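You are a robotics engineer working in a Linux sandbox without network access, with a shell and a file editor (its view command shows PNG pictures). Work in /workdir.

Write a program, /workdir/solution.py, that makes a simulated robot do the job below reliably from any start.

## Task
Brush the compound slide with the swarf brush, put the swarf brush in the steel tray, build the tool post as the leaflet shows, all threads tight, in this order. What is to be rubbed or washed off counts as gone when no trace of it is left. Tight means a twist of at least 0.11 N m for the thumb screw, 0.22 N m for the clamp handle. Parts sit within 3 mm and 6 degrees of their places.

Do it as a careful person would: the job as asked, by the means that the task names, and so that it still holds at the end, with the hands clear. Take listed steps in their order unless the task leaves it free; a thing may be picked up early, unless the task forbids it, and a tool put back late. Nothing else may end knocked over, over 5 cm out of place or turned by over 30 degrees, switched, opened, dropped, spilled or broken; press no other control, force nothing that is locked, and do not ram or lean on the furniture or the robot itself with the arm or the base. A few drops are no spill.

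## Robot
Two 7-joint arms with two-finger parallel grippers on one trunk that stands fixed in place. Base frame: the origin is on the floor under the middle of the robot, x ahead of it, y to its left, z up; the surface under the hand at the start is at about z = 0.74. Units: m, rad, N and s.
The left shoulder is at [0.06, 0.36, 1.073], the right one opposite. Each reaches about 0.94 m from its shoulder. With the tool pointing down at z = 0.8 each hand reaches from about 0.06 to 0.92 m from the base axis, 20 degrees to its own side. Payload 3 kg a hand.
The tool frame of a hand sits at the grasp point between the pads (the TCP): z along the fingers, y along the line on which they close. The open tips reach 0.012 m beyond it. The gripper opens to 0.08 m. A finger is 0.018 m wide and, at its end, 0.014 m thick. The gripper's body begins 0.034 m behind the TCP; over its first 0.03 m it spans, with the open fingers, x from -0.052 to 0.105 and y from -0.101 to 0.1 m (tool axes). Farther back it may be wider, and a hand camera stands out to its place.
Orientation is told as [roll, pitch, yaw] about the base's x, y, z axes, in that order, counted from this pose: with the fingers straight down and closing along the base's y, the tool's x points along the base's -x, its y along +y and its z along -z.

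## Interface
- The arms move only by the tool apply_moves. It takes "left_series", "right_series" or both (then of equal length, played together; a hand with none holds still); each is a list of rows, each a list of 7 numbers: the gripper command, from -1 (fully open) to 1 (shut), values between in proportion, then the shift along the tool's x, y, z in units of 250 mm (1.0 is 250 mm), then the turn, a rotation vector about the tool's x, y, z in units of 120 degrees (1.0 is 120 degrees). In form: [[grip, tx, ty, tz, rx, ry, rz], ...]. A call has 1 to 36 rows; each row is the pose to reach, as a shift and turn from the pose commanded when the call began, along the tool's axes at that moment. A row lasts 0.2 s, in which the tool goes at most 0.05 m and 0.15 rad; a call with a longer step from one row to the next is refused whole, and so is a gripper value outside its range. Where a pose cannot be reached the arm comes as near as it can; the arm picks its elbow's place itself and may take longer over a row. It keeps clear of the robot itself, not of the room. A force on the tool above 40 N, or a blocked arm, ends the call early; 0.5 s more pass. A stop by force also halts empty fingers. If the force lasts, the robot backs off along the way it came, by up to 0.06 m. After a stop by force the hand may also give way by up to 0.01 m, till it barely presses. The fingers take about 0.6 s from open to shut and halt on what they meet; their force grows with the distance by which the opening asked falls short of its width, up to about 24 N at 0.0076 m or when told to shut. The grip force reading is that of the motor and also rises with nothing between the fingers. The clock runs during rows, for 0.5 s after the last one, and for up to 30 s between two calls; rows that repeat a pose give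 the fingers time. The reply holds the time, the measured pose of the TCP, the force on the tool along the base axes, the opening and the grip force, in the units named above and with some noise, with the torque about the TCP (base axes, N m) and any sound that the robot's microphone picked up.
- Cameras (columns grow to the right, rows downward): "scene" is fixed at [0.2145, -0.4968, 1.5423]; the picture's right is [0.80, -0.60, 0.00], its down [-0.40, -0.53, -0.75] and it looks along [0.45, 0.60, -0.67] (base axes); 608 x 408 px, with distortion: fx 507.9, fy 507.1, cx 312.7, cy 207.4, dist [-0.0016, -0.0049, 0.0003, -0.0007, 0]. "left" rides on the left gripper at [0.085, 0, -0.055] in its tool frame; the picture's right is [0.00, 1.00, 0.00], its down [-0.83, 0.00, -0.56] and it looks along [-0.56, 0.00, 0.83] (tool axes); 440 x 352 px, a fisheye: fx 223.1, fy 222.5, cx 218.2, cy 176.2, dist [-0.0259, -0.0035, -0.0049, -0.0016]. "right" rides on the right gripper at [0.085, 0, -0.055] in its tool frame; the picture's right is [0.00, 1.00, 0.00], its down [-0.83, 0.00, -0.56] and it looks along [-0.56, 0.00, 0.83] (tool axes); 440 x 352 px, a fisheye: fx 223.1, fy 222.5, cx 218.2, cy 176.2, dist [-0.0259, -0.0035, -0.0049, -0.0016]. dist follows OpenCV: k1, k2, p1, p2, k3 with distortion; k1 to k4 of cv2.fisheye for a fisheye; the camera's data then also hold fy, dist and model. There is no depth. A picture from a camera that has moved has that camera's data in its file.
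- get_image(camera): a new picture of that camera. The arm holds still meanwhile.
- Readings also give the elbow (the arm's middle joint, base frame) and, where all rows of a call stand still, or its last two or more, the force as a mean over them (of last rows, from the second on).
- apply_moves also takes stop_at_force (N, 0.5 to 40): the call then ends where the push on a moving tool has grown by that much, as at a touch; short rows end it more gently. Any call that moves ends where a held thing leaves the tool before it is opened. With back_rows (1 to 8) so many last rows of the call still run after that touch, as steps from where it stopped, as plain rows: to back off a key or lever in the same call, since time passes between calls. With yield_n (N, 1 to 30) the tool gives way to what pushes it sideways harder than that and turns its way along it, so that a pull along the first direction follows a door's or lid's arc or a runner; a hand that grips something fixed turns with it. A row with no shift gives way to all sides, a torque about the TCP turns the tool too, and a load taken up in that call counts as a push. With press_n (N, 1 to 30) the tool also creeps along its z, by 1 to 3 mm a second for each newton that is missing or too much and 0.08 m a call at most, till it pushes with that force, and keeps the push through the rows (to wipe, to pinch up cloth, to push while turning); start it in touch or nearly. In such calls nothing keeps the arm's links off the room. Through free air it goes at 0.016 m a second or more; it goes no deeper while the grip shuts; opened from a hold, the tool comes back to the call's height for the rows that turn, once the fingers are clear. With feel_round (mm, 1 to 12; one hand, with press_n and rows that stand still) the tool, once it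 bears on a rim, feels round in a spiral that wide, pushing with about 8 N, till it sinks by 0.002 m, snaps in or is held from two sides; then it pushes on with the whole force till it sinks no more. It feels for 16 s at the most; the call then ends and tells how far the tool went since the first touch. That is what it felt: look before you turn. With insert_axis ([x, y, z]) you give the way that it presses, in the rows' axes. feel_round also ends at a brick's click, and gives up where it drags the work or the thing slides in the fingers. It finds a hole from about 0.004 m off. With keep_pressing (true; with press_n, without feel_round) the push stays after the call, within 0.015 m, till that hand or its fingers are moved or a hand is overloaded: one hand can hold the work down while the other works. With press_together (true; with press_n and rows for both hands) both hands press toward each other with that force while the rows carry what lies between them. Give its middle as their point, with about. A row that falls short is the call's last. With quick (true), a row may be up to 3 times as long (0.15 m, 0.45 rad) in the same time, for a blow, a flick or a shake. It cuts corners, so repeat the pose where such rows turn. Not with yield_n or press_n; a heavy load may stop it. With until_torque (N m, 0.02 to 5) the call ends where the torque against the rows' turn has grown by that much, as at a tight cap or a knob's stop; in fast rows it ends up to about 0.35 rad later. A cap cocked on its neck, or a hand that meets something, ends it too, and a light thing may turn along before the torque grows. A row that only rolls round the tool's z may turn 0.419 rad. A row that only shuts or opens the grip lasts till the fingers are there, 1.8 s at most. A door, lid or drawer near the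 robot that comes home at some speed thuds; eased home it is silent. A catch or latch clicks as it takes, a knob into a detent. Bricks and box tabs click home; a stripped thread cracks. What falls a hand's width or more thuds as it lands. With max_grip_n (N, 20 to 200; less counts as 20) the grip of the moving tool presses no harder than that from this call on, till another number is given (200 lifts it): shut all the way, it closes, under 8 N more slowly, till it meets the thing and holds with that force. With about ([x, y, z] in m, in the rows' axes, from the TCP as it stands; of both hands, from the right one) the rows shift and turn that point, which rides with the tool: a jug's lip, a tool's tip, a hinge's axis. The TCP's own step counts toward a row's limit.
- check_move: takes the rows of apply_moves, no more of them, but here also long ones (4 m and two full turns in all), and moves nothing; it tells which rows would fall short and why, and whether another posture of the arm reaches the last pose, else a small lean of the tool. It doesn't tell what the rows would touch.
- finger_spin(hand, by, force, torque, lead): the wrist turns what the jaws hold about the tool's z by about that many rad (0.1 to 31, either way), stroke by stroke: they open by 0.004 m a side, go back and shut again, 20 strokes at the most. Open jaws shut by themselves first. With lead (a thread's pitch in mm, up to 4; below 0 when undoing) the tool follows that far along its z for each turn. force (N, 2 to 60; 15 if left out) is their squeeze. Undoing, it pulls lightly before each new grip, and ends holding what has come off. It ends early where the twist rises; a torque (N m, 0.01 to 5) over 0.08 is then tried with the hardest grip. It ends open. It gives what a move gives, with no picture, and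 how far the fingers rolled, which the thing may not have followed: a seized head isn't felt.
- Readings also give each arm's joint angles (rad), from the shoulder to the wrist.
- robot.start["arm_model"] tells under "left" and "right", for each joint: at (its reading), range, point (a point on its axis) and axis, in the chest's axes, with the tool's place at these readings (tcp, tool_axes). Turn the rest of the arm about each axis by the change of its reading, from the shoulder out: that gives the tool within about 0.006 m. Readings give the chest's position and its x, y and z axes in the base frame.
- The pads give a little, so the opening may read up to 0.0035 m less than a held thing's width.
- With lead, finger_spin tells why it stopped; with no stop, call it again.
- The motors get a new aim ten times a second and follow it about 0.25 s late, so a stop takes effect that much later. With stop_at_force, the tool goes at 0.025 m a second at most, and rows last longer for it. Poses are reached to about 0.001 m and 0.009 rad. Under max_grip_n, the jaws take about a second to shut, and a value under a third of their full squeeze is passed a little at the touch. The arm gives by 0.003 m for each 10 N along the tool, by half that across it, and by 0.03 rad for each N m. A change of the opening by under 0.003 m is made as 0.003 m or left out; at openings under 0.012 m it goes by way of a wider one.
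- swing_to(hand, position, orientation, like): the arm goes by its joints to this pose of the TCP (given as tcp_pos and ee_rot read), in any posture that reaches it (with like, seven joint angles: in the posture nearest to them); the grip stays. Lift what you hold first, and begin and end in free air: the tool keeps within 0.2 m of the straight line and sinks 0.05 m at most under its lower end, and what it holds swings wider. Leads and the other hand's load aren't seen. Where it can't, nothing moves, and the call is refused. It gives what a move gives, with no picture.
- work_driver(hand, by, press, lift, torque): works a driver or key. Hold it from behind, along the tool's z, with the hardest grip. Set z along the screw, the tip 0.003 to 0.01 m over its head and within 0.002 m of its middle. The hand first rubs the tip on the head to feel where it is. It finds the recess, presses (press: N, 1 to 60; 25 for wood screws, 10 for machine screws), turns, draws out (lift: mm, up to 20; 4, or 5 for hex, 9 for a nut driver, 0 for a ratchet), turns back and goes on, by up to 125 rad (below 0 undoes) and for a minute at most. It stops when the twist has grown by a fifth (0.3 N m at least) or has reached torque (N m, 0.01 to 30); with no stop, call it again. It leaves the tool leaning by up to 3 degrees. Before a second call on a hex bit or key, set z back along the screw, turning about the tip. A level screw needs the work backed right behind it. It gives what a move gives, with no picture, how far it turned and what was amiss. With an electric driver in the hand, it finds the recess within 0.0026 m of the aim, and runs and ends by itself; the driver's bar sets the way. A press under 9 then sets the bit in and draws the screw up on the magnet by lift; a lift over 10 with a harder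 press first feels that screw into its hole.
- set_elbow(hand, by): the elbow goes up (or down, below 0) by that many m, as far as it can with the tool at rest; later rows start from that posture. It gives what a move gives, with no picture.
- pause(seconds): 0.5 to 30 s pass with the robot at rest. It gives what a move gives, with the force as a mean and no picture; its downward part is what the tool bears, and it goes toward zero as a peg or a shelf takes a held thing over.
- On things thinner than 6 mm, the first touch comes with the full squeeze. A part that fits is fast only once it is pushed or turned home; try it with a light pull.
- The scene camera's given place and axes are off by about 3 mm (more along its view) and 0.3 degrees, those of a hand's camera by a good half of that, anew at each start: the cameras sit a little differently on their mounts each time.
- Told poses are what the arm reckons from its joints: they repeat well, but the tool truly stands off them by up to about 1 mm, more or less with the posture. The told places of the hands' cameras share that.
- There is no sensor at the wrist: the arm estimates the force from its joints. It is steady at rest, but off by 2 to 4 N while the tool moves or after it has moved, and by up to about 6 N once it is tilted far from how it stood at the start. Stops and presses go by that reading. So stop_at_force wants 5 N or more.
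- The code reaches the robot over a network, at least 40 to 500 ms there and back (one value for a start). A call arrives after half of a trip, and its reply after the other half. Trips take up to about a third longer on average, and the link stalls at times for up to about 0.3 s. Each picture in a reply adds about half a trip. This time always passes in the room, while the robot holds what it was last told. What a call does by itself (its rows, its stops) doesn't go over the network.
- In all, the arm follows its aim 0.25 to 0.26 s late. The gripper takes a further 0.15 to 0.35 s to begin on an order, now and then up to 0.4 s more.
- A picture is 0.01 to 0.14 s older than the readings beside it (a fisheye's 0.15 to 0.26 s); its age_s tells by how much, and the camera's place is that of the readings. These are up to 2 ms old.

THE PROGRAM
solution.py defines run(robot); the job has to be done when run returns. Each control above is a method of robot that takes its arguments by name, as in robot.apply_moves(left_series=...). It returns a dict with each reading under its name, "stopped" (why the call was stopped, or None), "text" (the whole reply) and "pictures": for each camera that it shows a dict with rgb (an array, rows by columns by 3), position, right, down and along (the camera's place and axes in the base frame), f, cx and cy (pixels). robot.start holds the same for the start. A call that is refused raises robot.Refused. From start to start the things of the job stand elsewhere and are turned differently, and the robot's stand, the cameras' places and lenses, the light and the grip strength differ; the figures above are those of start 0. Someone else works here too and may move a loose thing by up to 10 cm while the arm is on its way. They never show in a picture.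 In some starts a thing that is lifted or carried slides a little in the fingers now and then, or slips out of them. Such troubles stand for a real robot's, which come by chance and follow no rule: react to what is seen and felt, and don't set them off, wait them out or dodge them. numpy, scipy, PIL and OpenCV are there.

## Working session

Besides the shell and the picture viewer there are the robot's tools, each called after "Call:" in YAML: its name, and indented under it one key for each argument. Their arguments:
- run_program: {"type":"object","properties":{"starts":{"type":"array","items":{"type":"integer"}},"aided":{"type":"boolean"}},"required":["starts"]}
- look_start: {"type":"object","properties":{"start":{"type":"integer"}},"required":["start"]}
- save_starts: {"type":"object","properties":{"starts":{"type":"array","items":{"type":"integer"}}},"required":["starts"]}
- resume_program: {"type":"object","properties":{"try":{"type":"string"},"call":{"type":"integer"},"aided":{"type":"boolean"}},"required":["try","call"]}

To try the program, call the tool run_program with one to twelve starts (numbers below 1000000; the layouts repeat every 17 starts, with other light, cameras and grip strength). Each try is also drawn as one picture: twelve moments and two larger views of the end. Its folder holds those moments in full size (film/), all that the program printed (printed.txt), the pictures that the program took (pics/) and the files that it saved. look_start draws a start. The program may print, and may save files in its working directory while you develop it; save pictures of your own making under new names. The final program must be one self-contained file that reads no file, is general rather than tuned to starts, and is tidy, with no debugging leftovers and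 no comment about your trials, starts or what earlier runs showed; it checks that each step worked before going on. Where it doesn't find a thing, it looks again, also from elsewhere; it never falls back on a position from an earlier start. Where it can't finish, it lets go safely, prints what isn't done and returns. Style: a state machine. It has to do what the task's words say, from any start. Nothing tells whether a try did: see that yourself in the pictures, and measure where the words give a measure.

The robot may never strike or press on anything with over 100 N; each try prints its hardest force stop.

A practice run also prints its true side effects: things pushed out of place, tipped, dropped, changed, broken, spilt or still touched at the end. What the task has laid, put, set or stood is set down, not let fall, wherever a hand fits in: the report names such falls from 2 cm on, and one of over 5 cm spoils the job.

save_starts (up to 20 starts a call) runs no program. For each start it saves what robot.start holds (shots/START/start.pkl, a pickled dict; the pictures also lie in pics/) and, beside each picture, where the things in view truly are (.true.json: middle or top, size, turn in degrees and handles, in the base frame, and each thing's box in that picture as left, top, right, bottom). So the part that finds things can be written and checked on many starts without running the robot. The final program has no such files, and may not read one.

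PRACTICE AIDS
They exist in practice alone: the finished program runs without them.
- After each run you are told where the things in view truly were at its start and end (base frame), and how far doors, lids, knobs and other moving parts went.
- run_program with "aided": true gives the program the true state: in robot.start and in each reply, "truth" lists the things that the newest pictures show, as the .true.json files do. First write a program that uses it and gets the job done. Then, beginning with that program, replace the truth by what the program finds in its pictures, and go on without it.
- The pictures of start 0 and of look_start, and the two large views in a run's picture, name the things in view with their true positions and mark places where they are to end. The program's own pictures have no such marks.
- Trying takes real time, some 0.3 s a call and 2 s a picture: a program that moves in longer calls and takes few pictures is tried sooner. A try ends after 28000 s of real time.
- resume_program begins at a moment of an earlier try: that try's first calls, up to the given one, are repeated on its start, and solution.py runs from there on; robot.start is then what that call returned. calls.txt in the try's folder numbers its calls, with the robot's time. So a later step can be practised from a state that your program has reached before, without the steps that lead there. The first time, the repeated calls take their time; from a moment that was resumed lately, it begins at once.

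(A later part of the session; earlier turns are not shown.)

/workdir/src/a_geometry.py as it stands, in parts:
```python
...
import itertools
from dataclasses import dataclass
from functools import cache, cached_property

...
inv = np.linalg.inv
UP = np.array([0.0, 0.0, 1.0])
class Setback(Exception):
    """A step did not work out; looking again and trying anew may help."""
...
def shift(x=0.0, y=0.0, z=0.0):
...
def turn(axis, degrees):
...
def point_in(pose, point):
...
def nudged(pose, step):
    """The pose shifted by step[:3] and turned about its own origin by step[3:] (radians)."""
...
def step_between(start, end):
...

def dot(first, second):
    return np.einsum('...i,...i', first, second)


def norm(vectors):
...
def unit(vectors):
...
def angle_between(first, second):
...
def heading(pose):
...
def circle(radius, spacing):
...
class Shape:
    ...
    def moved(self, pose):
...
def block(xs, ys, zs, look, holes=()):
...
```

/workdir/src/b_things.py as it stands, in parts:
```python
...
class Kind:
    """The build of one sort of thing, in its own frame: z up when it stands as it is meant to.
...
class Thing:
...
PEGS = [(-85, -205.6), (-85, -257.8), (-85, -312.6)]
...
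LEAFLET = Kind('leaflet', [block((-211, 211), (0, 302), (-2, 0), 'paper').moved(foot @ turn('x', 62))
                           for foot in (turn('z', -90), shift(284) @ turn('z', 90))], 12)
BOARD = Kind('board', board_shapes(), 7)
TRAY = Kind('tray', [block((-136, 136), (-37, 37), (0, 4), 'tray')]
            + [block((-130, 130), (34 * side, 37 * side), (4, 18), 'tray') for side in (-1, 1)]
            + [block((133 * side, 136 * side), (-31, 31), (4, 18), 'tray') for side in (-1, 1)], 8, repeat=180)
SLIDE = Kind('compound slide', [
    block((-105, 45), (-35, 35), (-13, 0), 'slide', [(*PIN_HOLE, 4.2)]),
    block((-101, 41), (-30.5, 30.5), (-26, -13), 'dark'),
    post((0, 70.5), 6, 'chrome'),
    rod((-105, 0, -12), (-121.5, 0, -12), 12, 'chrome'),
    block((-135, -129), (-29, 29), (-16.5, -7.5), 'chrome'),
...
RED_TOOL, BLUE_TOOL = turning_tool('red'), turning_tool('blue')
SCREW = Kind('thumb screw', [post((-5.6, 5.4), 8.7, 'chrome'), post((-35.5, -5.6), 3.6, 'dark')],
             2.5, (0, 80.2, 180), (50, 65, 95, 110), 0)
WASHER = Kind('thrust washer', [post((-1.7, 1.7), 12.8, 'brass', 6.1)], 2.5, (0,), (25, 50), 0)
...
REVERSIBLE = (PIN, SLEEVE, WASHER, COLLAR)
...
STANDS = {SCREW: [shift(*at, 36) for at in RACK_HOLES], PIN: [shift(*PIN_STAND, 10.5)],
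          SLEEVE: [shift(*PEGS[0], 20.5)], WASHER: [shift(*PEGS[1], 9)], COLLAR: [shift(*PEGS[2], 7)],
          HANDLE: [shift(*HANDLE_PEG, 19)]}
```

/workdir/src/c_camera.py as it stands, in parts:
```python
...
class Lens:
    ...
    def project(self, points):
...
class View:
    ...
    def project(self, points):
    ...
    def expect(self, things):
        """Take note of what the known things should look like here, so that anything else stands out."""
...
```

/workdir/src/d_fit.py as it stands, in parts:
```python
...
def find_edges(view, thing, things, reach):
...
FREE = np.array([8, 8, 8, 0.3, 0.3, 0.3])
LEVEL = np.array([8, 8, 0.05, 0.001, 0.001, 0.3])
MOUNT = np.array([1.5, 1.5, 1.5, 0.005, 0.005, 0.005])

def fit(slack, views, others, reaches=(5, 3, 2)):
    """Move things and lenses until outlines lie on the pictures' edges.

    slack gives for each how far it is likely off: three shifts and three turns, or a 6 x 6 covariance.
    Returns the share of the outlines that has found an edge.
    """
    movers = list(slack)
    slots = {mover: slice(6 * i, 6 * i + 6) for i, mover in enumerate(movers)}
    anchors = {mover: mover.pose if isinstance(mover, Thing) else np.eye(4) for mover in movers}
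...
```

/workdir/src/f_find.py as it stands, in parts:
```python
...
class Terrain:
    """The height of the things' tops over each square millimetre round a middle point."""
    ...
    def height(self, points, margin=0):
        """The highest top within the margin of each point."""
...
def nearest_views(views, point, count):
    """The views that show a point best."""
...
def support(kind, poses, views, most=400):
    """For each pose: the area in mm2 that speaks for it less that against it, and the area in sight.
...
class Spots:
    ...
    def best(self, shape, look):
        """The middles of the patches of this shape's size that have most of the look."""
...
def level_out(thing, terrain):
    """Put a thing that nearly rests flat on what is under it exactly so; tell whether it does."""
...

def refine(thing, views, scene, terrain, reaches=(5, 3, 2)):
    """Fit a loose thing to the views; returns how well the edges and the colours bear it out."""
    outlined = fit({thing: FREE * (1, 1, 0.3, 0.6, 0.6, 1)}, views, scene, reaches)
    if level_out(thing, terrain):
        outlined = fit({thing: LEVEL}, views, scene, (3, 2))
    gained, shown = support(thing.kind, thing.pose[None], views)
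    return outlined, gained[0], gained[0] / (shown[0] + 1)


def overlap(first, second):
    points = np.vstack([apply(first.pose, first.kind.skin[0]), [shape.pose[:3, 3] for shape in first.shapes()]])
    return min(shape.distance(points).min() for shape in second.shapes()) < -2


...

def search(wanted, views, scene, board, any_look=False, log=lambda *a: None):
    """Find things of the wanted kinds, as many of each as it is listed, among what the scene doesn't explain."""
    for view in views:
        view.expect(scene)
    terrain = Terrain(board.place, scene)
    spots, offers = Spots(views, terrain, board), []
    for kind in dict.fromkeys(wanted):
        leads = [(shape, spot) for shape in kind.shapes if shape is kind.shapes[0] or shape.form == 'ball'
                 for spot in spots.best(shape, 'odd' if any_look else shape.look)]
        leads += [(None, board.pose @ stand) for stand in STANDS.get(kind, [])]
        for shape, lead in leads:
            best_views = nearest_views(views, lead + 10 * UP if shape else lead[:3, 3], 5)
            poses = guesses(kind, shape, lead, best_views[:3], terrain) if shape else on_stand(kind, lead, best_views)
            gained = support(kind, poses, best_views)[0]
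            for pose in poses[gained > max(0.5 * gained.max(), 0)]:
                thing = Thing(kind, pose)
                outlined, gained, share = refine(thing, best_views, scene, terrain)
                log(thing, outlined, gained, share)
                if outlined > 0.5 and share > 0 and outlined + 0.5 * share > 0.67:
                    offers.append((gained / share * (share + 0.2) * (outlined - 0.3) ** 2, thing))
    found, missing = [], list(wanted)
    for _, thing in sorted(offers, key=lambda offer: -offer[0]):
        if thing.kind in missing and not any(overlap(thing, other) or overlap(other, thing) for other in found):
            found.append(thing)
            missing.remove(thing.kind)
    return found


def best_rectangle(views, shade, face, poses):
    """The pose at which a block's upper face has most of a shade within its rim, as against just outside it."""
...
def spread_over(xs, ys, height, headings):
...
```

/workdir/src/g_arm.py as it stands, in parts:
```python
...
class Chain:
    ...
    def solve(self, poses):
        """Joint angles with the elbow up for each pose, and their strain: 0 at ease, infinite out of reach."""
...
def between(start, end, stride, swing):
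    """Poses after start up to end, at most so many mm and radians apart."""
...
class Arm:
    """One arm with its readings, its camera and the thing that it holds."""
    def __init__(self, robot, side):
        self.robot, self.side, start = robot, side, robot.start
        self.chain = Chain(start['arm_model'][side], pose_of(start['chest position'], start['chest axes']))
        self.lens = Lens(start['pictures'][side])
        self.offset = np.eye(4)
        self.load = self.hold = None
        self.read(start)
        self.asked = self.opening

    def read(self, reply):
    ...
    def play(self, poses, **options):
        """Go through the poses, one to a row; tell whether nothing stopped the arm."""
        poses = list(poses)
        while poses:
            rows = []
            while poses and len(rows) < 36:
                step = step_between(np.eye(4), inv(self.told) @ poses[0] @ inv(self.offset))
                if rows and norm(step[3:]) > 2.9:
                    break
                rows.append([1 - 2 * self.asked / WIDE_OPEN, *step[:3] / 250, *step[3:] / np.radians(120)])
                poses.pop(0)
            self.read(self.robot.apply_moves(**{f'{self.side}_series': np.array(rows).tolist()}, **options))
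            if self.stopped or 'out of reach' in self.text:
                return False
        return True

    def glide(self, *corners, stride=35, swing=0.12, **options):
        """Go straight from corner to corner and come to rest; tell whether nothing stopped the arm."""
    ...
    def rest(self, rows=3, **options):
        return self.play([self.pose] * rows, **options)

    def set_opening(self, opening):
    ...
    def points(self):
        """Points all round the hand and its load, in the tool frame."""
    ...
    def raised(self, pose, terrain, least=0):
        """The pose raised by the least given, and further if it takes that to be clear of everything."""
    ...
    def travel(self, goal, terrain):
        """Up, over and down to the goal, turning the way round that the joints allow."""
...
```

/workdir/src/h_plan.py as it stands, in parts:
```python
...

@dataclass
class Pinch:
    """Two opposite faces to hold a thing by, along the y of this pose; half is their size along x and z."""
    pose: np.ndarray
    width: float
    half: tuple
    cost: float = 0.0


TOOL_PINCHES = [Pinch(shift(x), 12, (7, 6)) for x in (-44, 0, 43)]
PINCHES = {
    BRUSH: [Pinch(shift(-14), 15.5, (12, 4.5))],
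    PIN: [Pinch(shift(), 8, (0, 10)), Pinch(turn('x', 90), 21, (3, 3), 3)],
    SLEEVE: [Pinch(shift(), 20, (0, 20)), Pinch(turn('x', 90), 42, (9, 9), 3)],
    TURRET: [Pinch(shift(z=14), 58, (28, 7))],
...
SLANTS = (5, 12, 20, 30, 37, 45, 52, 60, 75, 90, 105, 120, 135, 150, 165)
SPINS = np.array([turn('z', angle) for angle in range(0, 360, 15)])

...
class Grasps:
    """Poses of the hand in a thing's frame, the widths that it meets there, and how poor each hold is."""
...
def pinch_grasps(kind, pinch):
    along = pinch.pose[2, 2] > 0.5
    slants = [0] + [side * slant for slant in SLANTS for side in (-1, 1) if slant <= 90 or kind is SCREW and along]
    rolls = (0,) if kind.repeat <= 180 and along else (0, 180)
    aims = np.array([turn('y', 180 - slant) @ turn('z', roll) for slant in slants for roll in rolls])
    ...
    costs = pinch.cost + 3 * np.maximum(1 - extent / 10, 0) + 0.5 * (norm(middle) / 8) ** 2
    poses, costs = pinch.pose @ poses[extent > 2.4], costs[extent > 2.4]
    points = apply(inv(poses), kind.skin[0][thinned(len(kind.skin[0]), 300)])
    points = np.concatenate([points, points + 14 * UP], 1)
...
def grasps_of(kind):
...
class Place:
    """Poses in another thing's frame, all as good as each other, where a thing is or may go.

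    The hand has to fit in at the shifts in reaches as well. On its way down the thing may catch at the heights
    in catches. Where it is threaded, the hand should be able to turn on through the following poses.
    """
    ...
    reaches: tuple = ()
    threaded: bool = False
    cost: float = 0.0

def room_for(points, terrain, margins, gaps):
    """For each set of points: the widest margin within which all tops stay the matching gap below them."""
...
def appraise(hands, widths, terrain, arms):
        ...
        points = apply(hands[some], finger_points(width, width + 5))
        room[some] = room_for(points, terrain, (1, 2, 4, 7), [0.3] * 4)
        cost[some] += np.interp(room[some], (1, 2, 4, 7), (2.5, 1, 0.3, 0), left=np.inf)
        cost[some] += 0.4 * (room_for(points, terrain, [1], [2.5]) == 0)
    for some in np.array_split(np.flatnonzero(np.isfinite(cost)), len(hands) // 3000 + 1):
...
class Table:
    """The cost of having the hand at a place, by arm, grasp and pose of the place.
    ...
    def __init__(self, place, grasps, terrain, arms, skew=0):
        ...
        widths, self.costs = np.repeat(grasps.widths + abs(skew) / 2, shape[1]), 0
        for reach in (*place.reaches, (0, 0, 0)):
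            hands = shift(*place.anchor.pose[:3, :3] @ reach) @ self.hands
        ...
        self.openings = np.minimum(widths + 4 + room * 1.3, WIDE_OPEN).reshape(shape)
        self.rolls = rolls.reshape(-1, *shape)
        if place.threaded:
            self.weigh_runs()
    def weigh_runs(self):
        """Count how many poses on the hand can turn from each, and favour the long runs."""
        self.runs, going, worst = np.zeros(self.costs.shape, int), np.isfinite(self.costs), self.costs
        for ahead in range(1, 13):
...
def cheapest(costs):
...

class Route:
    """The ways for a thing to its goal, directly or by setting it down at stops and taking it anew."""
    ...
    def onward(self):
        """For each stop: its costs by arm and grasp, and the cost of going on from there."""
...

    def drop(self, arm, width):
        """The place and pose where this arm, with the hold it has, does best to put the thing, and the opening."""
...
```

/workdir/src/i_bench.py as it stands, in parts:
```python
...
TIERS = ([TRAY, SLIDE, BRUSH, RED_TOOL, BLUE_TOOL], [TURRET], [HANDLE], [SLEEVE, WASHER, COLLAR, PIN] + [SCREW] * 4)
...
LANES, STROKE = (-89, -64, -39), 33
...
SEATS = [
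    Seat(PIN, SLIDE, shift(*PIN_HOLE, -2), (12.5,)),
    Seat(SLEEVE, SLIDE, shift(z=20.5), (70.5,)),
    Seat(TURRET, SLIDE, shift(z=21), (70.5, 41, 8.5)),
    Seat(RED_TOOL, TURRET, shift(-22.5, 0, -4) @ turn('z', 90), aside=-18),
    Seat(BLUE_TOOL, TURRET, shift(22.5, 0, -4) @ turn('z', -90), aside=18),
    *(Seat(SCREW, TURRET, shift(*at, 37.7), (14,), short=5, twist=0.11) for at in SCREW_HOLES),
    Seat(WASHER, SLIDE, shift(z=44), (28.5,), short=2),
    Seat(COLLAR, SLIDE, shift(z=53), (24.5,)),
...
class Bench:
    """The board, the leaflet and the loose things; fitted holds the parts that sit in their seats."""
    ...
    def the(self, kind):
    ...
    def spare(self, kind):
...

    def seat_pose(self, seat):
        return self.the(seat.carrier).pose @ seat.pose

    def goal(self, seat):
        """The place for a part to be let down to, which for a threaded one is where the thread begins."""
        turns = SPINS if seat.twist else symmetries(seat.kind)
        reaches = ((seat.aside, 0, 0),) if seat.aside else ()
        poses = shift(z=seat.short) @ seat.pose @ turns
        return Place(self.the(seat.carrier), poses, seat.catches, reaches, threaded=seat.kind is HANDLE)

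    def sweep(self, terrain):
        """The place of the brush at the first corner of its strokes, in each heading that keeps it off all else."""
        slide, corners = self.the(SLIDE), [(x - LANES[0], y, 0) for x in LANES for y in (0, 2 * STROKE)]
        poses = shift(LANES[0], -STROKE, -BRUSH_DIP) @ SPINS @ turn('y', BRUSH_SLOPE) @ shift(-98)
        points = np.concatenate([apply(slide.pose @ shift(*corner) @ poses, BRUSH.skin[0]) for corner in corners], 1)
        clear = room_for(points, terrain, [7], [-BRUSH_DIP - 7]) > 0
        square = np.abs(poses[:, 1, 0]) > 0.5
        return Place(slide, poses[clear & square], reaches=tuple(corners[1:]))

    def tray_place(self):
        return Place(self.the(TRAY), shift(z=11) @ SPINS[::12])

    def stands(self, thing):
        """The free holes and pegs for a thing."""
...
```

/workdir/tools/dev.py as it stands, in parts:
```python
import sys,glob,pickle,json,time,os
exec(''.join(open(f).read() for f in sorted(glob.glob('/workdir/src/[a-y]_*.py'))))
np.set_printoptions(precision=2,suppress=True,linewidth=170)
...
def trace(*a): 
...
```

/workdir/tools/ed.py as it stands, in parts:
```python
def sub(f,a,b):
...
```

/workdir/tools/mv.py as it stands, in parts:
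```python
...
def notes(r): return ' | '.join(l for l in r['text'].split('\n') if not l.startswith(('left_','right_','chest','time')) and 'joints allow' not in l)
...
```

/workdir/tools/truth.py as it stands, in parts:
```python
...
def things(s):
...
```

```bash
cd /workdir; export OMP_NUM_THREADS=1 OPENBLAS_NUM_THREADS=1
python3 - <<'E'
exec(open('tools/ed.py').read())
sub('a_geometry.py',"from dataclasses import dataclass\n","from collections import Counter\nfrom dataclasses import dataclass\nfrom enum import Enum, auto\n")
sub('a_geometry.py',"def dot(first",'''def twirled(pose, point, degrees):
    """The pose turned about the vertical through a point."""
    return shift(*point) @ turn('z', degrees) @ shift(*-point) @ pose


def dot(first''')
sub('d_fit.py',"def fit(slack",'''def pivoting(thing, pivot, spreads):
    """The slack of a thing that shifts along and turns about the axes of the pivot by about so much."""
    axes = pivot[:3, :3]
    steps = np.block([[axes, np.cross(axes, thing.place - pivot[:3, 3], axis=0, axisb=0)], [0 * axes, axes]]) * spreads
    return steps @ steps.T


def fit(slack''')
sub('d_fit.py',"np.cross(axes, thing.place - pivot[:3, 3], axis=0, axisb=0)","np.cross(axes.T, thing.place - pivot[:3, 3]).T")
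# finding
between('f_find.py','def refine(','def overlap','''def stand_up(thing, board):
    """Put a round thing that is nearly upright on one of its stands exactly so; tell whether it is."""
    axis = thing.pose[:3, 2] * (np.sign(thing.pose[2, 2]) if thing.kind in REVERSIBLE else 1)
    for stand in STANDS.get(thing.kind, []) if thing.kind.repeat == 0 and angle_between(axis, UP) < 12 else []:
        off = point_in(board.pose, stand[:3, 3]) - thing.place
        if norm(off) < 3.5:
            thing.pose = nudged(thing.pose, np.r_[0, 0, off[2], np.cross(axis, UP)])
            return True
    return False


def refine(thing, views, scene, terrain, reaches=(5, 3, 2)):
    """Fit a loose thing to the views; returns how well the edges and the colours bear it out."""
    outlined = fit({thing: FREE * (1, 1, 0.3, 0.6, 0.6, 1)}, views, scene, reaches)
    if stand_up(thing, scene[0]) or level_out(thing, terrain):
        outlined = fit({thing: LEVEL}, views, scene, (3, 2))
    return outlined, *coloured(thing, views)


def coloured(thing, views):
    """The area that speaks for the thing by its colours, and what share that is of the area in sight."""
    (gained,), (shown,) = support(thing.kind, thing.pose[None], views)
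    return gained, gained / (shown + 1)


def convincing(outlined, share):
    return outlined > 0.5 and share > 0 and outlined + 0.5 * share > 0.67


''')
sub('f_find.py',"if outlined > 0.5 and share > 0 and outlined + 0.5 * share > 0.67:\n                    offers","if convincing(outlined, share):\n                    offers")
sub('f_find.py',"def search(wanted, views, scene, board, any_look=False, log=lambda *a: None):","def search(wanted, views, scene, any_look=False):")
sub('f_find.py',"    terrain = Terrain(board.place, scene)\n    spots","    board = scene[0]\n    terrain = Terrain(board.place, scene)\n    spots")
sub('f_find.py',"                log(thing, outlined, gained, share)\n","                offered(thing, outlined, gained, share)\n")
sub('b_things.py',"shift(*PEGS[1], 9)","shift(*PEGS[1], 8.6)")
# planner
sub('h_plan.py',"poses, costs = pinch.pose @ poses[extent > 2.4], costs[extent > 2.4]","least = 1.9 if kind is WASHER else 2.9\n    poses, costs = pinch.pose @ poses[extent > least], costs[extent > least]")
sub('h_plan.py',"room_for(points, terrain, (1, 2, 4, 7), [0.3] * 4)","room_for(points, terrain, (1, 2, 4, 7), [-0.5] * 4)")
sub('h_plan.py',"cost[some] += 0.4 * (room_for(points, terrain, [1], [2.5]) == 0)","cost[some] += np.interp((points[..., 2] - terrain.height(points, 1)).min(1), (0, 1, 3), (1.5, 0.5, 0))")
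sub('h_plan.py',"turn('z', angle) for angle in range(0, 360, 15)])","turn('z', -angle) for angle in range(0, 360, 15)])")
between('h_plan.py','    def drop(',None,'''    def drop(self, arm):
        """Where this arm, with the hold that it has, does best to put the thing."""
        grasp = Grasps(inv(arm.hold)[None], np.array([arm.width]), np.zeros(1))

        def offer(place, onward):
            table = Table(place, grasp, self.terrain, [arm])
            cost, index = cheapest(table.costs + onward + 0.1 * np.abs(table.rolls - arm.joints[6]))
            return cost, Drop(place, place.poses[index[2]], table.openings[index[1:]], 15 * table.runs[index])

        offers = [offer(self.goal, 0)]
        if offers[0][0] > self.GOOD_ENOUGH + 2:
            offers += [offer(stop, min(onward, 50)) for stop, onward in self.onward[1].items()]
        cost, drop = min(offers, key=lambda offer: offer[0])
        if np.isinf(cost):
            raise Setback(f'no place is found to put the {arm.load.kind.name}')
        trace('drop', 'goal' if drop.place is self.goal else 'stop', cost, drop.pose[:3, 3], 'tilt', angle_between((drop.pose @ inv(arm.hold))[:3, 2], -UP), 'run', drop.run)
        return drop
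''')
sub('h_plan.py','class Route:','''@dataclass
class Drop:
    """The place and its pose to put a thing at, the opening to let go with, and the angle it may be turned by."""
    place: Place
    local: np.ndarray
    opening: float
    run: float

    @property
    def pose(self):
        return self.place.anchor.pose @ self.local


class Route:''')
sub('h_plan.py',"        self.rolls = rolls.reshape(-1, *shape)\n","        self.rolls, self.runs = rolls.reshape(-1, *shape), np.zeros(self.costs.shape, int)\n")
sub('h_plan.py',"self.runs, going, worst = np.zeros(self.costs.shape, int), np.isfinite(self.costs), self.costs","going, worst = np.isfinite(self.costs), self.costs")
sub('i_bench.py',"(28.5,), short=2)","(25.5,), short=3)")
# arm
sub('g_arm.py',"        self.load = self.hold = None\n","        self.load = self.hold = self.width = None\n")
sub('g_arm.py',"""            self.read(self.robot.apply_moves(**{f'{self.side}_series': np.array(rows).tolist()}, **options))
""","""            try:
                self.read(self.robot.apply_moves(**{f'{self.side}_series': np.array(rows).tolist()}, **options))
            except self.robot.Refused as refusal:
                raise Setback(f'a move was refused: {refusal}') from refusal
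""")
sub('g_arm.py',"        return self.play([self.pose] * rows, **options)\n","        self.play([self.pose] * rows, **options)\n")
between('i_bench.py','    def seat_pose(','    def goal(','''    def seat_pose(self, seat):
        return self.the(seat.carrier).pose @ seat.pose

    def group(self, carrier):
        """A thing with all the parts that are fitted to it."""
        parts = [part for seat, part in self.fitted.items() if seat.carrier is carrier.kind]
        return [carrier] + [thing for part in parts for thing in self.group(part)]

    def whole(self, carrier):
        """A thing and the parts that are fitted to it, as one."""
        group = self.group(carrier)
        if len(group) == 1:
            return Thing(carrier.kind, carrier.pose)
        shapes = [shape.moved(inv(carrier.pose)) for thing in group for shape in thing.shapes()]
        return Thing(Kind(carrier.kind.name, shapes, 4), carrier.pose)

    def move(self, carrier, pose):
        change = pose @ inv(carrier.pose)
        for thing in self.group(carrier):
            thing.pose = change @ thing.pose

''')
E
cat > src/j_eyes.py <<'E'


# ---------------------------------------------------------------- keeping the bench up to date from pictures

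def find_bench(views):
    """The board and the leaflet, roughly, from pictures taken high above the table."""
    face = block((-140, 140), (-360, 285), (-15, 0), 'board')
    poses = spread_over(range(600, 900, 14), range(-350, 350, 14), 755, range(-16, 17, 4))
    pose, contrast = best_rectangle(views, (1, 1, -2), face, poses)
    board = Thing(BOARD, pose)
    outlined = fit({board: LEVEL, **{view.lens: MOUNT for view in views}}, views, [], (10, 6, 3))
    trace('board', board.place, heading(board.pose), contrast, outlined)
    if contrast < 8:
        raise Setback('the board is not found')
    poses = board.pose @ spread_over(range(150, 300, 12), range(-300, 300, 12), -15, range(-20, 21, 4))
    leaflet = Thing(LEAFLET, best_rectangle(views, (0, 0, 1), LEAFLET.shapes[0], poses)[0])
    fit({leaflet: LEVEL * 2}, views, [board], (10, 6, 3))
    return Bench(board, leaflet)


def calibrate(bench, views, arms):
    """Find how the cameras sit on their mounts, from what is known to lie level, and the fingers before them."""
    slack = {thing: LEVEL for thing in [bench.board, bench.leaflet] + bench.spare(SLIDE)}
    fit({**slack, **{arm.lens: MOUNT * 1.5 for arm in arms}}, views, bench.scene(), (5, 3, 2) if bench.things else (8, 5, 3, 2))
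    for arm in arms:
        offsets = []
        for view in (view for view in views if view.lens is arm.lens):
            told = view.hand.pose @ inv(arm.offset)
            pads, hand = Thing(PADS, told), view.hand
            view.hand = Thing(Kind('hand', HOUSING), told)
            fit({pads: pivoting(pads, told, (1, 1.5, 0.7, 0.001, 0.001, 0.001))}, [view], [])
            view.hand = hand
            offsets.append(point_in(inv(told), pads.place))
        arm.pads = np.median(offsets, 0)
        trace('calibration', arm.side, step_between(np.eye(4), arm.lens.pose) * np.repeat([1, 57.3], 3), 'pads', arm.pads, np.std(offsets, 0))


def confirm(bench, thing, views):
    """Fit a thing anew near where it was; tell whether the views still show it there."""
    whole, others = bench.whole(thing), bench.group(thing)
    scene = bench.scene(*others)
    for view in views:
        view.expect(scene)
    if thing in bench.fitted.values():
        outlined = fit({whole: LEVEL * (0.1, 0.1, 1, 1, 1, 0.1)}, views, scene)
        share = coloured(whole, views)[1]
    elif thing.kind in (SLIDE, TRAY):
        outlined = fit({whole: LEVEL * (0.3, 0.3, 1, 1, 1, 0.1)}, views, scene)
        share = coloured(whole, views)[1]
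    else:
        outlined, _, share = refine(whole, views, scene, bench.terrain(*others), (8, 5, 3, 2))
    trace('confirm', thing.kind.name, outlined, share, step_between(thing.pose, whole.pose) * np.repeat([1, 57.3], 3))
    seen('confirm', views, [whole], scene)
    if outlined < 0.4 or share < 0 or outlined + 0.5 * share < 0.55:
        return False
    bench.move(thing, whole.pose)
    return True


def find_things(bench, views, arms):
    """Keep what the views bear out, and search them for all that is missing."""
    for thing in [thing for thing in bench.things if thing not in bench.fitted.values()]:
        if confirm(bench, thing, nearest_views(views, thing.place + 8 * UP, 4)):
            continue
        if len(bench.group(thing)) == 1:
            bench.things.remove(thing)
            continue
        for whole in search([bench.whole(thing).kind], views, bench.scene(*bench.group(thing))):
            bench.move(thing, whole.pose)
    for any_look, tier in [(False, tier) for tier in TIERS] + [(True, sum(TIERS, []))]:
        missing = list((Counter(tier) - Counter(thing.kind for thing in bench.things)).elements())
        if missing:
            bench.things += search(missing, views, bench.scene(), any_look)
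        if SLIDE in missing and not bench.fitted:
            calibrate(bench, views, arms)
    trace('found', len(bench.things), 'missing', [kind.name for kind in Counter(sum(TIERS, [])) - Counter(thing.kind for thing in bench.things)])


def check_hold(bench, arm, view):
    """See how the load lies between the pads now."""
    load, pads = arm.load, arm.pose @ shift(z=5)
    outlined = fit({load: pivoting(load, pads, (1.5, 0.3, 2, 0.01, 0.12, 0.01))}, [view], bench.scene(), (8, 5, 3, 2))
    trace('hold', load.kind.name, outlined, step_between(arm.hold, inv(arm.pose) @ load.pose) * np.repeat([1, 57.3], 3), 'opening', arm.opening)
    seen('hold', [view], [load], bench.scene())
    if outlined > 0.3:
        arm.hold = inv(arm.pose) @ load.pose
    load.pose = arm.pose @ arm.hold


def check_seat(bench, thing, seated, views):
    """Fit a part that has been let down; tell whether it sits at that pose."""
    scene = bench.scene(thing)
    for view in views:
        view.expect(scene)
    spreads = (0.5, 0.5, 2, 0.02, 0.02, 0.05) if thing.kind not in (RED_TOOL, BLUE_TOOL) else (3, 3, 1, 0.01, 0.02, 0.05)
    thing.pose = seated
    outlined = fit({thing: pivoting(thing, seated, spreads)}, views, scene, (8, 5, 3, 2))
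    share, off = coloured(thing, views)[1], step_between(seated, thing.pose)
    trace('seat', thing.kind.name, outlined, share, off * np.repeat([1, 57.3], 3))
    seen('seat', views, [thing], scene)
    return outlined > 0.35 and norm(off[:3]) < 2.6 and norm(off[3:]) < 0.09
E
cat > src/k_work.py <<'E'


# ---------------------------------------------------------------- taking, placing and turning

DOWN = turn('y', 180)
SURVEY_LANES = {'left': (260, 130, 0), 'right': (-390, -260, -130)}
TOUCH, PITCH = 8, 1.5


class Worker:
    """Works on the bench with one arm at a time, while the other one waits aside."""

    def __init__(self, robot):
        self.arms = [Arm(robot, 'left'), Arm(robot, 'right')]
        self.out, self.bench = list(self.arms), None

    def park(self, arm):
        if arm in self.out:
            terrain = self.bench.terrain(arm.load) if self.bench else Terrain(arm.pose[:3, 3], [])
            arm.travel(shift(470, 500 if arm.side == 'left' else -500, 1060) @ DOWN, terrain)
            self.out.remove(arm)

    def use(self, arm):
        for other in self.arms:
            if other is not arm:
                self.park(other)
        self.out = [arm]

    def look_from(self, arm, pose, terrain):
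        """A view from this pose, or from one higher up and nearer the shoulder where that is needed."""
        inward = unit((arm.chain.points[0] - pose[:3, 3]) * (1, 1, 0))
        poses = np.array([arm.raised(shift(*inward * way) @ pose, terrain) for way in range(0, 200, 20)])
        arm.travel(poses[np.argmin(arm.chain.solve(poses)[1] + 0.25 * np.arange(len(poses)))], terrain)
        return arm.view()

    def survey(self, aside):
        """Views of the whole bench from its near and from its far side, with their lanes shifted aside."""
        views, terrain = [], self.bench.terrain()
        for arm in sorted(self.arms, key=lambda arm: arm not in self.out):
            self.use(arm)
            arm.set_opening(WIDE_OPEN)
            lanes = SURVEY_LANES[arm.side]
            poses = [shift(-85, y + aside, 135) @ DOWN for y in lanes]
            poses += [shift(17, y + aside, 130) @ turn('y', -15) @ turn('z', 180) @ DOWN for y in lanes[::-1]]
            views += [self.look_from(arm, self.bench.board.pose @ pose, terrain) for pose in poses]
        return views

    def look_over(self, arm, hand, terrain):
        """Two views of what is before the hand at this pose: from above and aside, and from close by."""
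        side = np.sign(dot(hand[:3, 1], arm.pose[:3, 3] - hand[:3, 3]) + 1e-9)
        poses = shift(z=100) @ hand @ shift(y=70 * side), shift(z=25) @ hand @ shift(z=-BACK_OFF)
        return [self.look_from(arm, pose, terrain) for pose in poses]

    def take(self, thing, route):
        """Look at the thing closely, grip it and lift it clear; returns the arm that holds it."""
        pick, terrain = route.pick(thing), self.bench.terrain()
        arm = pick.arm
        self.use(arm)
        arm.set_opening(max(pick.opening, 40))
        if not confirm(self.bench, thing, self.look_over(arm, pick.hand, terrain)):
            raise Setback(f'the {thing.kind.name} is no longer where it was')
        pick = route.pick(thing)
        arm = pick.arm
        self.use(arm)
        self.reach(arm, pick.hand, pick.opening, self.bench.terrain())
        self.grip(arm, pick.width, thing.kind)
        aimed = point_in(inv(arm.pose) @ pick.hand, (0, 0, 0)) * (1, 0, 1)
        arm.load, arm.hold, arm.width = thing, shift(*aimed) @ pick.hold, pick.width
        above = arm.raised(arm.pose, route.terrain, 20)
        arm.move(shift(z=12) @ arm.pose, above, stride=12)
        self.check_load(arm)
        return arm

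    def reach(self, arm, hand, opening, terrain):
        """Bring the opened fingers in along their length."""
        before = hand @ shift(z=-BACK_OFF)
        arm.set_opening(opening)
        arm.travel(arm.raised(before, terrain), terrain)
        arm.move(before, stride=20)
        if not arm.glide(hand, stride=4, stop_at_force=TOUCH + 2):
            trace('reach stopped', arm.stopped, point_in(inv(arm.pose), hand[:3, 3]), arm.force)
            if norm((arm.pose - hand)[:3, 3]) > 2.5:
                raise Setback('the fingers met something on their way in')

    def grip(self, arm, width, kind):
        arm.set_opening(0)
        trace('grip', kind.name, arm.opening, 'for', width, arm.force)
        if not width - 4.5 < arm.opening < width + 2.5:
            arm.set_opening(min(width + 8, arm.opening + 8))
            raise Setback(f'the {kind.name} is not between the fingers as meant')

    def check_load(self, arm):
        """Make sure that the load is still held, and see how; returns the view."""
        if arm.opening < arm.width / 2:
            raise Setback(f'the {arm.load.kind.name} has slipped from the fingers')
        view = arm.view()
        check_hold(self.bench, arm, view)
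        return view

    def carry(self, arm, route):
        """Bring the load over the place where it is best put, and make sure of both; returns the drop."""
        drop = route.drop(arm)
        for _ in range(3):
            aside = drop.place.anchor.pose[:3, :3] @ drop.place.aside
            planned = shift(*aside) @ drop.pose @ inv(arm.hold)
            arm.travel(arm.raised(planned, route.terrain), route.terrain)
            view, anchor = self.check_load(arm), drop.place.anchor
            if anchor is not self.bench.board and not confirm(self.bench, anchor, [view]):
                raise Setback(f'the {anchor.kind.name} is no longer where it was')
            change = step_between(planned, shift(*aside) @ drop.pose @ inv(arm.hold))
            if norm(change[:3]) < 3 and norm(change[3:]) < 0.08:
                break
            drop = route.drop(arm)
        return drop

    def lower(self, arm, drop):
        """Let the load down until it bears at its place, feeling for the way in where it catches above that."""
        place, goal = drop.place, drop.pose @ inv(arm.hold)
        start = shift(*place.anchor.pose[:3, :3] @ place.aside) @ goal
        free = max(place.catches, default=0) + 7
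        arm.move(shift(z=max(arm.pose[2, 3] - goal[2, 3], free)) @ start)
        arm.move(shift(z=free) @ start, stride=10)
        if any(place.aside):
            arm.move(shift(z=2.5) @ start)
            arm.glide(shift(z=2.5) @ goal, stride=2, stop_at_force=TOUCH)
            trace('slid in', arm.stopped, (arm.pose - goal)[:3, 3], arm.force)
            if norm((arm.pose - goal)[:2, 3]) > 2.5:
                raise Setback(f'the {arm.load.kind.name} does not go into its slot')
        for press in (10, 10, 16, 22, None):
            arm.glide(shift(z=goal[2, 3] - arm.pose[2, 3] - 5) @ arm.pose, stride=1.8, stop_at_force=TOUCH)
            trace('lowered', arm.stopped, (arm.pose - goal)[:3, 3], arm.force, arm.opening)
            if arm.pose[2, 3] - goal[2, 3] < (3.5 if place.catches else 6):
                return
            if not place.catches or not press:
                raise Setback(f'the {arm.load.kind.name} does not go down to its place')
            arm.rest(press_n=press, feel_round=4, insert_axis=(-arm.told[2, :3]).tolist())
            trace('felt', arm.stopped, (arm.pose - goal)[:3, 3], arm.force, notes(arm.text))

    def let_go(self, arm, opening):
        arm.set_opening(opening)
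        arm.load = None
        arm.move(arm.pose @ shift(z=-BACK_OFF), stride=10)

    def bring(self, thing, goal, doubt):
        """Take a thing over its goal, by way of stops if need be; returns the arm that holds it and the drop."""
        for _ in range(4):
            terrain = self.bench.terrain(thing)
            route = Route(thing.kind, goal, self.bench.stops(thing, terrain), terrain, self.arms, doubt)
            arm = self.take(thing, route)
            drop = self.carry(arm, route)
            if drop.place is goal:
                return arm, drop
            self.set_down(arm, drop)
        raise Setback(f'no hold is found to bring the {thing.kind.name} to its place')

    def set_down(self, arm, drop):
        thing = arm.load
        self.lower(arm, drop)
        self.let_go(arm, drop.opening)
        thing.pose = drop.pose

    def stroke(self, arm, middle, angle):
        """Turn what the fingers hold clockwise about the vertical through its middle, following its thread."""
        angles = np.linspace(0, angle, int(angle // (20 if arm.pose[2, 2] < -0.9999 else 8)) + 2)[1:]
        arm.play([shift(z=-PITCH * part / 360) @ twirled(arm.pose, middle, -part) for part in [*angles, angle, angle, angle]])

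    def tighten(self, seat, doubt):
        """Turn a part in, stroke by stroke, until it resists firmly."""
        thing, grasps, terrain = self.bench.fitted[seat], grasps_of(seat.kind), self.bench.terrain(self.bench.fitted[seat])
        upright = (grasps.poses[:, 2, 2] < -0.78) & (grasps.widths == grasps.widths[0])
        grasps = Grasps(grasps.poses[upright], grasps.widths[upright], grasps.costs[upright])
        seated = Thing(thing.kind, shift(z=1.5) @ self.bench.seat_pose(seat))
        table = Table(Place(seated, SPINS, threaded=True), grasps, terrain, self.arms)
        costs = table.costs + (grasps.costs + doubt(*table.costs.shape[:2]))[..., None]
        turned, last = 0, None
        while turned < 6.5 * 360:
            fitting = angle_between((seated.pose @ SPINS)[:, :3, 0], thing.pose[:3, 0]) < (8 if thing.kind.repeat else 181)
            cost, index = cheapest(np.where(fitting, costs, np.inf) + [[[2 * (arm not in self.out)]] for arm in self.arms])
            if np.isinf(cost):
                raise Setback(f'no way is found to turn the {thing.kind.name}')
            arm, hand, run = self.arms[index[0]], table.hands[index[1:]], 15 * table.runs[index]
            opening = np.roll(table.openings[index[1]], -index[2])[:table.runs[index] + 1].min()
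            self.use(arm)
            if index == last and not thing.kind.repeat:
                arm.move(*[twirled(hand, seated.place, -part) for part in np.linspace(run, 0, run // 30 + 2)[1:]][-1:] if hand[2, 2] < -0.9999 else [twirled(hand, seated.place, -part) for part in range(run - 15, -1, -15)], swing=0.14)
            else:
                if last:
                    self.let_go(self.arms[last[0]], self.arms[last[0]].asked)
                self.reach(arm, hand, opening, self.bench.terrain())
            self.grip(arm, grasps.widths[0], thing.kind)
            before = arm.torque[2]
            self.stroke(arm, seated.place, run)
            holding = arm.torque[2]
            force = arm.force
            arm.set_opening(opening)
            trace('stroke', thing.kind.name, turned, run, 'torque', before, holding, arm.torque[2], 'force', force, arm.force, arm.stopped, truth_of(arm, thing))
            thing.pose, turned, last = twirled(thing.pose, seated.place, -run), turned + run, index
        self.let_go(arm, opening)
        thing.pose = shift(z=self.bench.seat_pose(seat)[2, 3] - thing.place[2]) @ thing.pose
E
cat > src/l_job.py <<'E'


# ---------------------------------------------------------------- the job

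class State(Enum):
    ORIENT = auto()
    SURVEY = auto()
    SECURE = auto()
    BRUSH = auto()
    STOW = auto()
    FIT = auto()
    TIGHTEN = auto()
    RECOVER = auto()
    FINISH = auto()
    DONE = auto()


class Job(Worker):
    """The state machine: each state's method does its step, checks it and names the next state."""
    TRIES = 5

    def __init__(self, robot):
        super().__init__(robot)
        self.robot = robot
        self.brushed = self.stowed = False
        self.tight, self.secured = set(), set()
        self.setbacks, self.chance = Counter(), np.random.default_rng(0)
        self.surveys = 0

    def run(self):
        steps = {State.ORIENT: self.orient, State.SURVEY: self.take_stock, State.SECURE: self.secure,
                 State.BRUSH: self.brush, State.STOW: self.stow, State.FIT: self.fit_part,
                 State.TIGHTEN: self.tighten_part, State.RECOVER: self.recover, State.FINISH: self.finish}
        state = State.ORIENT
        while state is not State.DONE:
            try:
                enter(self, state)
                state = steps[state]()
            except Setback as setback:
                print(f'{state.name.lower()}: {setback}')
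                trace('SETBACK', setback)
                self.setbacks[self.stage()] += 1
                state = State.FINISH if self.tries() >= self.TRIES else State.RECOVER
                if self.tries() > self.TRIES + 1:
                    break

    def stage(self):
        return self.brushed, self.stowed, len(self.bench.fitted) if self.bench else 0, len(self.tight)

    def tries(self):
        return self.setbacks[self.stage()]

    def doubt(self, *shape):
        """Chance costs, so that what has failed is not tried in just the same way again."""
        return self.chance.uniform(0, min(self.tries(), 2), shape)

    def open_seat(self):
        """The first seat whose part is missing or loose."""
        return next((seat for seat in SEATS if seat not in self.bench.fitted or seat.twist and seat not in self.tight), None)

    def leaning(self):
        """The screws that lie against an edge, off which they may slip and roll away."""
        tilts = {screw: angle_between(screw.pose[:3, 2], UP) for screw in self.bench.spare(SCREW)}
        return [screw for screw, tilt in tilts.items()
                if screw not in self.secured and min(abs(tilt - rest) for rest in SCREW.rests) > 5]

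    def due(self):
        seat = self.open_seat()
        if self.leaning():
            return State.SECURE
        if not self.brushed:
            return State.BRUSH
        if not self.stowed:
            return State.STOW
        if seat:
            return State.TIGHTEN if seat in self.bench.fitted else State.FIT
        return State.FINISH

    def orient(self):
        if self.tries():
            for arm in self.arms:
                self.park(arm)
        self.bench = find_bench([arm.view(None if self.tries() else self.robot.start['pictures'][arm.side]) for arm in self.arms])
        return State.SURVEY

    def take_stock(self):
        views = self.survey((0, 45, -45)[self.surveys % 3])
        if not self.surveys:
            calibrate(self.bench, views, self.arms)
        for view in views:
            view.expect(self.bench.scene()[:3])
        find_things(self.bench, views, self.arms)
        for arm in self.arms:
            arm.offset = shift(*arm.pads)
        self.surveys += 1
        return self.due()

    def secure(self):
        screw = self.leaning()[0]
        self.secured.add(screw)
        holes = self.bench.stands(screw)
        if holes:
            self.set_down(*self.bring(screw, holes[0], self.doubt))
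        return self.due()

    def brush(self):
        brush, slide = self.bench.the(BRUSH), self.bench.the(SLIDE)
        arm, drop = self.bring(brush, self.bench.sweep(self.bench.terrain(brush)), self.doubt)
        corners = [(x - LANES[0], y) for x in LANES for y in (0, 2 * STROKE) * 5 + (0,)]
        arm.move(*[slide.pose @ shift(*corner) @ drop.local @ inv(arm.hold) for corner in corners], stride=16)
        arm.move(shift(z=40) @ arm.pose)
        self.check_load(arm)
        self.brushed = True
        return self.due()

    def stow(self):
        brush, goal = self.bench.the(BRUSH), self.bench.tray_place()
        arm = next((arm for arm in self.arms if arm.load is brush), None)
        if arm:
            terrain = self.bench.terrain(brush)
            drop = self.carry(arm, Route(BRUSH, goal, self.bench.stops(brush, terrain), terrain, self.arms, self.doubt))
        else:
            arm, drop = self.bring(brush, goal, self.doubt)
        self.set_down(arm, drop)
        if not confirm(self.bench, brush, [self.look_from(arm, shift(z=70) @ arm.pose, self.bench.terrain())]):
            raise Setback('the swarf brush is not seen where it was put')
        self.stowed = drop.place is goal
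        return self.due()

    def fit_part(self):
        seat = self.open_seat()
        part = (self.bench.spare(seat.kind) or [None])[0]
        if not part:
            raise Setback(f'no {seat.kind.name} is found')
        arm, drop = self.bring(part, self.bench.goal(seat), self.doubt)
        self.lower(arm, drop)
        if drop.run:
            self.stroke(arm, drop.pose[:3, 3], drop.run)
        seated = shift(z=0 if seat.twist else -seat.short) @ twirled(drop.pose, drop.pose[:3, 3], -drop.run)
        self.let_go(arm, drop.opening)
        if not check_seat(self.bench, part, seated, [self.look_from(arm, arm.pose, self.bench.terrain())]):
            raise Setback(f'the {part.kind.name} does not sit in its place')
        self.bench.fitted[seat] = part
        return self.due()

    def tighten_part(self):
        seat = self.open_seat()
        self.tighten(seat, self.doubt)
        self.tight.add(seat)
        return self.due()

    def recover(self):
        for arm in self.out:
            if arm.load and arm.opening > arm.width / 2:
                thing, terrain = arm.load, self.bench.terrain(arm.load)
                arm.move(arm.raised(arm.pose, terrain, 10), stride=10)
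                stops = self.bench.stops(thing, terrain)
                self.set_down(arm, self.carry(arm, Route(thing.kind, stops[0], stops[1:], terrain, self.arms, self.doubt)))
            else:
                arm.load = None
                arm.glide(arm.pose @ shift(z=-BACK_OFF), stride=10)
        return State.SURVEY if self.bench else State.ORIENT

    def finish(self):
        for arm in self.arms:
            self.park(arm)
        return State.DONE


def run(robot):
    Job(robot).run()
E
python3 - <<'E'
exec(open('/workdir/tools/ed.py').read())
sub('h_plan.py',"    threaded: bool = False\n","    aside: tuple = (0, 0, 0)\n    threaded: bool = False\n")
sub('h_plan.py',"for reach in (*place.reaches, (0, 0, 0)):","for reach in dict.fromkeys((*place.reaches, place.aside, (0, 0, 0))):")
sub('h_plan.py',"    The hand has to fit in at the shifts in reaches as well. On its way down the thing may catch at the heights\n    in catches.","    The hand has to fit in at the shifts in reaches as well. The thing comes down shifted aside, and may catch at\n    the heights in catches.")
sub('i_bench.py',"        reaches = ((seat.aside, 0, 0),) if seat.aside else ()\n","")
sub('i_bench.py',"seat.catches, reaches, threaded","seat.catches, aside=(seat.aside, 0, 0), threaded")
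sub('g_arm.py',"        self.offset = np.eye(4)\n","        self.offset, self.pads = np.eye(4), np.zeros(3)\n")
E
```

```text
(no output)
```

```bash
cd /workdir; head -5 runs/016_start0/calls.txt | cut -c1-200; tail -2 runs/016_start0/calls.txt | cut -c1-200
cat > tools/hooks.py <<'E'


# ================= development hooks (not part of the final program)
import pickle, time, os, sys, traceback
np.set_printoptions(precision=2, suppress=True, linewidth=200)
_log = open('log.txt', 'w'); _D = dict(n=0, t=0.0, truth=[], seen=0, t0=time.time())
def trace(*a):
    print(f"[{_D['n']} {_D['t']:.0f}s]", *[np.round(x, 2) if isinstance(x, (np.ndarray, float)) else x for x in a], file=_log, flush=True)
def offered(*a): pass
def notes(text): return ' | '.join(l for l in text.split('\n') if not l.startswith(('left_', 'right_', 'chest', 'time')) and 'joints allow' not in l)[:300]
_NAMES = {'steel tray': 'tray', 'blue turning tool': 'blue tool', 'red turning tool': 'red tool'}
_MID = {'thumb screw': (0, 0, -15), 'compound slide': (-60, 0, 22.3), 'tray': (0, 0, 9), 'swarf brush': (-30, 0, 0), 'blue tool': (3, 0, 0), 'red tool': (3, 0, 0), 'clamp handle': (33, 0, 9)}
def _true(t):
    c = point_in(t.pose, _MID.get(t.kind.name, (0, 0, 0))); best = None
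    for x in _D['truth']:
        if _NAMES.get(x['name'], x['name']) == t.kind.name and 'centre' in x:
            e = c - np.array(x['centre']) * 1000
            if best is None or norm(e) < norm(best[0]): best = (e, x)
    return '' if best is None else f"err {best[0].round(1)} tilt {angle_between(t.pose[:3, 2], UP):.0f}/{best[1].get('tilt')} yaw {heading(t.pose):.0f}/{best[1].get('yaw')} z {best[1]['centre'][2]} {best[1].get('now', '')}"
def truth_of(arm, t): return ''
def seen(tag, views, things, scene):
    ims = []
    for v in views[:4]:
        c = v.project(things[0].place); half = int(np.clip(things[0].kind.radius * 1.3 * 223 / norm(v.eye - things[0].place), 40, 130)); s = 160 / half
        M = np.array([[s, 0, -(c[0] - half) * s], [0, s, -(c[1] - half) * s]])
        im = cv2.warpAffine(v.rgb.astype(np.uint8), M, (320, 320), flags=cv2.INTER_CUBIC)
        for t in things:
            for u in v.project(find_edges(v, t, scene + things, 2).points) @ M[:, :2].T + M[:, 2]: cv2.circle(im, (int(u[0] * 8), int(u[1] * 8)), 6, (0, 255, 255), -1, cv2.LINE_AA, 3)
        ims.append(im)
    cv2.imwrite(f"v{_D['n']:04d}_{tag}_{things[0].kind.name.split()[-1]}_{_D['seen']}.png", np.hstack(ims)[:, :, ::-1]); _D['seen'] += 1
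    if _D['truth']: trace('     truth', things[0].kind.name, _true(things[0]))
class _Spy:
    def __init__(s, robot): s.robot, s.start, s.Refused = robot, robot.start, robot.Refused
    def __getattr__(s, name):
        def call(**k):
            _D['n'] += 1
            r = getattr(s.robot, name)(**k); _D['t'] = r.get('time', _D['t']) or _D['t']
            if name == 'get_image' and r.get('truth'): _D['truth'] = r['truth']['things'] if isinstance(r['truth'], dict) else r['truth']
            if name != 'get_image' and (any(w in r['text'] for w in ('out of reach', 'other arm', 'sound', 'heard', 'microphone')) or r['stopped'] and 'stop_at_force' not in k and 'feel_round' not in k): trace('   !!', r['stopped'], notes(r['text']))
            return r
        return call
_SHARED = {f'k{k.name}': k for k in globals().copy().values() if isinstance(k, Kind)} | {f's{i}': s for i, s in enumerate(SEATS)}
class _P(pickle.Pickler):
    def persistent_id(s, o):
        if isinstance(o, _Spy): return 'robot'
        return next((n for n, x in _SHARED.items() if x is o), None) if isinstance(o, (Kind, Seat)) else None
    def reducer_override(s, o):
        if isinstance(o, type) and o.__name__ in globals() and globals()[o.__name__] is o and o.__module__ == __name__: return eval, (f'__import__("builtins")._G["{o.__name__}"]',)
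        return NotImplemented
import builtins; builtins._G = globals()
def enter(job, state):
    trace('====', state.name, (job.open_seat().kind.name if job.bench and job.open_seat() else ''), f"real {time.time() - _D['t0']:.0f}s")
    with open(f"state{_D['n']:04d}.pkl", 'wb') as f: _P(f).dump((job.__dict__, state.name))
def run(robot):
    spy = _Spy(robot)
    try:
        if RESUME:
            u = pickle.Unpickler(open(RESUME, 'rb')); u.persistent_load = lambda n: spy if n == 'robot' else _SHARED[n]
            job = Job.__new__(Job); d, name = u.load(); job.__dict__.update(d); _D['n'] = int(RESUME[-8:-4])
            job.orient = lambda: State[name]; job.run()
        else: Job(spy).run()
    except Exception:
        trace(traceback.format_exc()); raise
    trace('END', f"real {time.time() - _D['t0']:.0f}s")
E
cat > tools/build.py <<'E'
"""build.py [final | <run folder> <call>]"""
import sys,glob,re
src=''.join(open(f).read() for f in sorted(glob.glob('/workdir/src/[a-y]_*.py')))
if sys.argv[1:2]==['final']:
    src=re.sub(r'(?m)^ *(trace|seen|offered|enter)\(.*\n','',src)
else:
    res=f"'/workdir/runs/{sys.argv[1]}/state{int(sys.argv[2]):04d}.pkl'" if len(sys.argv)>2 else 'None'
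    src+=open('/workdir/tools/hooks.py').read()+f'RESUME={res}\n'
compile(src,'solution.py','exec'); open('/workdir/solution.py','w').write(src); print(len(src.split('\n')),'lines')
E
cat >> tools/dev.py <<'E'
def offered(*a): pass
def seen(*a): pass
def notes(t): return t
E
python3 tools/build.py; python3 -m pyflakes solution.py 2>&1 | head
```

```text
1 1.6 s apply_moves
2 2.6 s apply_moves
3 5.6 s apply_moves
4 6.9 s apply_moves
5 8.5 s apply_moves
294 752.1 s apply_moves
295 752.3 s get_image
1963 lines
python3.13: No module named pyflakes
```

Call:
run_program:
  starts: [0]
  aided: true

```text
start 0: the program ran to its end; ended at 606 s after 238 calls; force stops 0; side effects: none; picture: runs/020_start0/film.png
truly, at the start (base frame, m): swarf brush middle [0.66, 0.3, 0.768], turned -90.0 degrees; compound slide middle [0.77, 0.074, 0.803], turned -90.0 degrees; post tray top [0.745, 0.437, 0.759], turned -90.0 degrees; index pin middle [0.626, -0.073, 0.765], turned -56.0 degrees; centre sleeve middle [0.771, -0.24, 0.776], turned 130.0 degrees; tool turret middle [0.853, 0.29, 0.776], turned -174.0 degrees; blue turning tool middle [0.783, 0.347, 0.768], turned -90.0 degrees; red turning tool middle [0.782, -0.085, 0.768], turned 90.0 degrees; thrust washer middle [0.66, -0.143, 0.764], turned -90.0 degrees; spacing collar middle [0.66, -0.232, 0.762], turned -120.0 degrees; thumb screw middle [0.871, -0.027, 0.762], turned -71.0 degrees; thumb screw middle [0.599, -0.172, 0.756], turned 123.0 degrees; thumb screw middle [0.628, 0.019, 0.762], turned 149.0 degrees; thumb screw middle [0.749, 0.269, 0.762], turned 117.0 degrees; clamp handle middle [0.8, -0.16, 0.781], turned 0.0 degrees; green brush bristles middle [0.66, 0.199, 0.769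], turned to 0.6 degrees (shut 0.0, open 50.0)
truly, at the end (base frame, m): swarf brush middle [0.661, 0.34, 0.775], turned -91.0 degrees; compound slide middle [0.77, 0.074, 0.803], turned -90.0 degrees; post tray top [0.745, 0.437, 0.759], turned -90.0 degrees; index pin middle [0.626, -0.073, 0.765], turned -56.0 degrees; centre sleeve middle [0.771, -0.24, 0.776], turned 130.0 degrees; tool turret middle [0.853, 0.29, 0.776], turned -174.0 degrees; blue turning tool middle [0.783, 0.347, 0.768], turned -90.0 degrees; red turning tool middle [0.782, -0.085, 0.768], turned 90.0 degrees; thrust washer middle [0.66, -0.143, 0.764], turned -90.0 degrees; spacing collar middle [0.66, -0.232, 0.762], turned -120.0 degrees; thumb screw middle [0.871, -0.027, 0.762], turned -71.0 degrees; thumb screw middle [0.657, 0.141, 0.777], turned 118.0 degrees; thumb screw middle [0.628, 0.019, 0.762], turned 149.0 degrees; thumb screw middle [0.749, 0.269, 0.762], turned 117.0 degrees; clamp handle middle [0.8, -0.16, 0.78], turned 0.0 degrees; steel tray middle [0.745, 0.437, 0.764], turned -90.0 degrees
truly, parts that move: green brush bristles turns from 0 (shut) to 50 (open) degrees: 0.6 at the start, -1.2 to 0.6 on the way, -1.2 at the end
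brush: the swarf brush is not between the fingers as meant
brush: the swarf brush is not between the fingers as meant
brush: the swarf brush is not between the fingers as meant
brush: the swarf brush is not between the fingers as meant
brush: the swarf brush is no longer where it was
```

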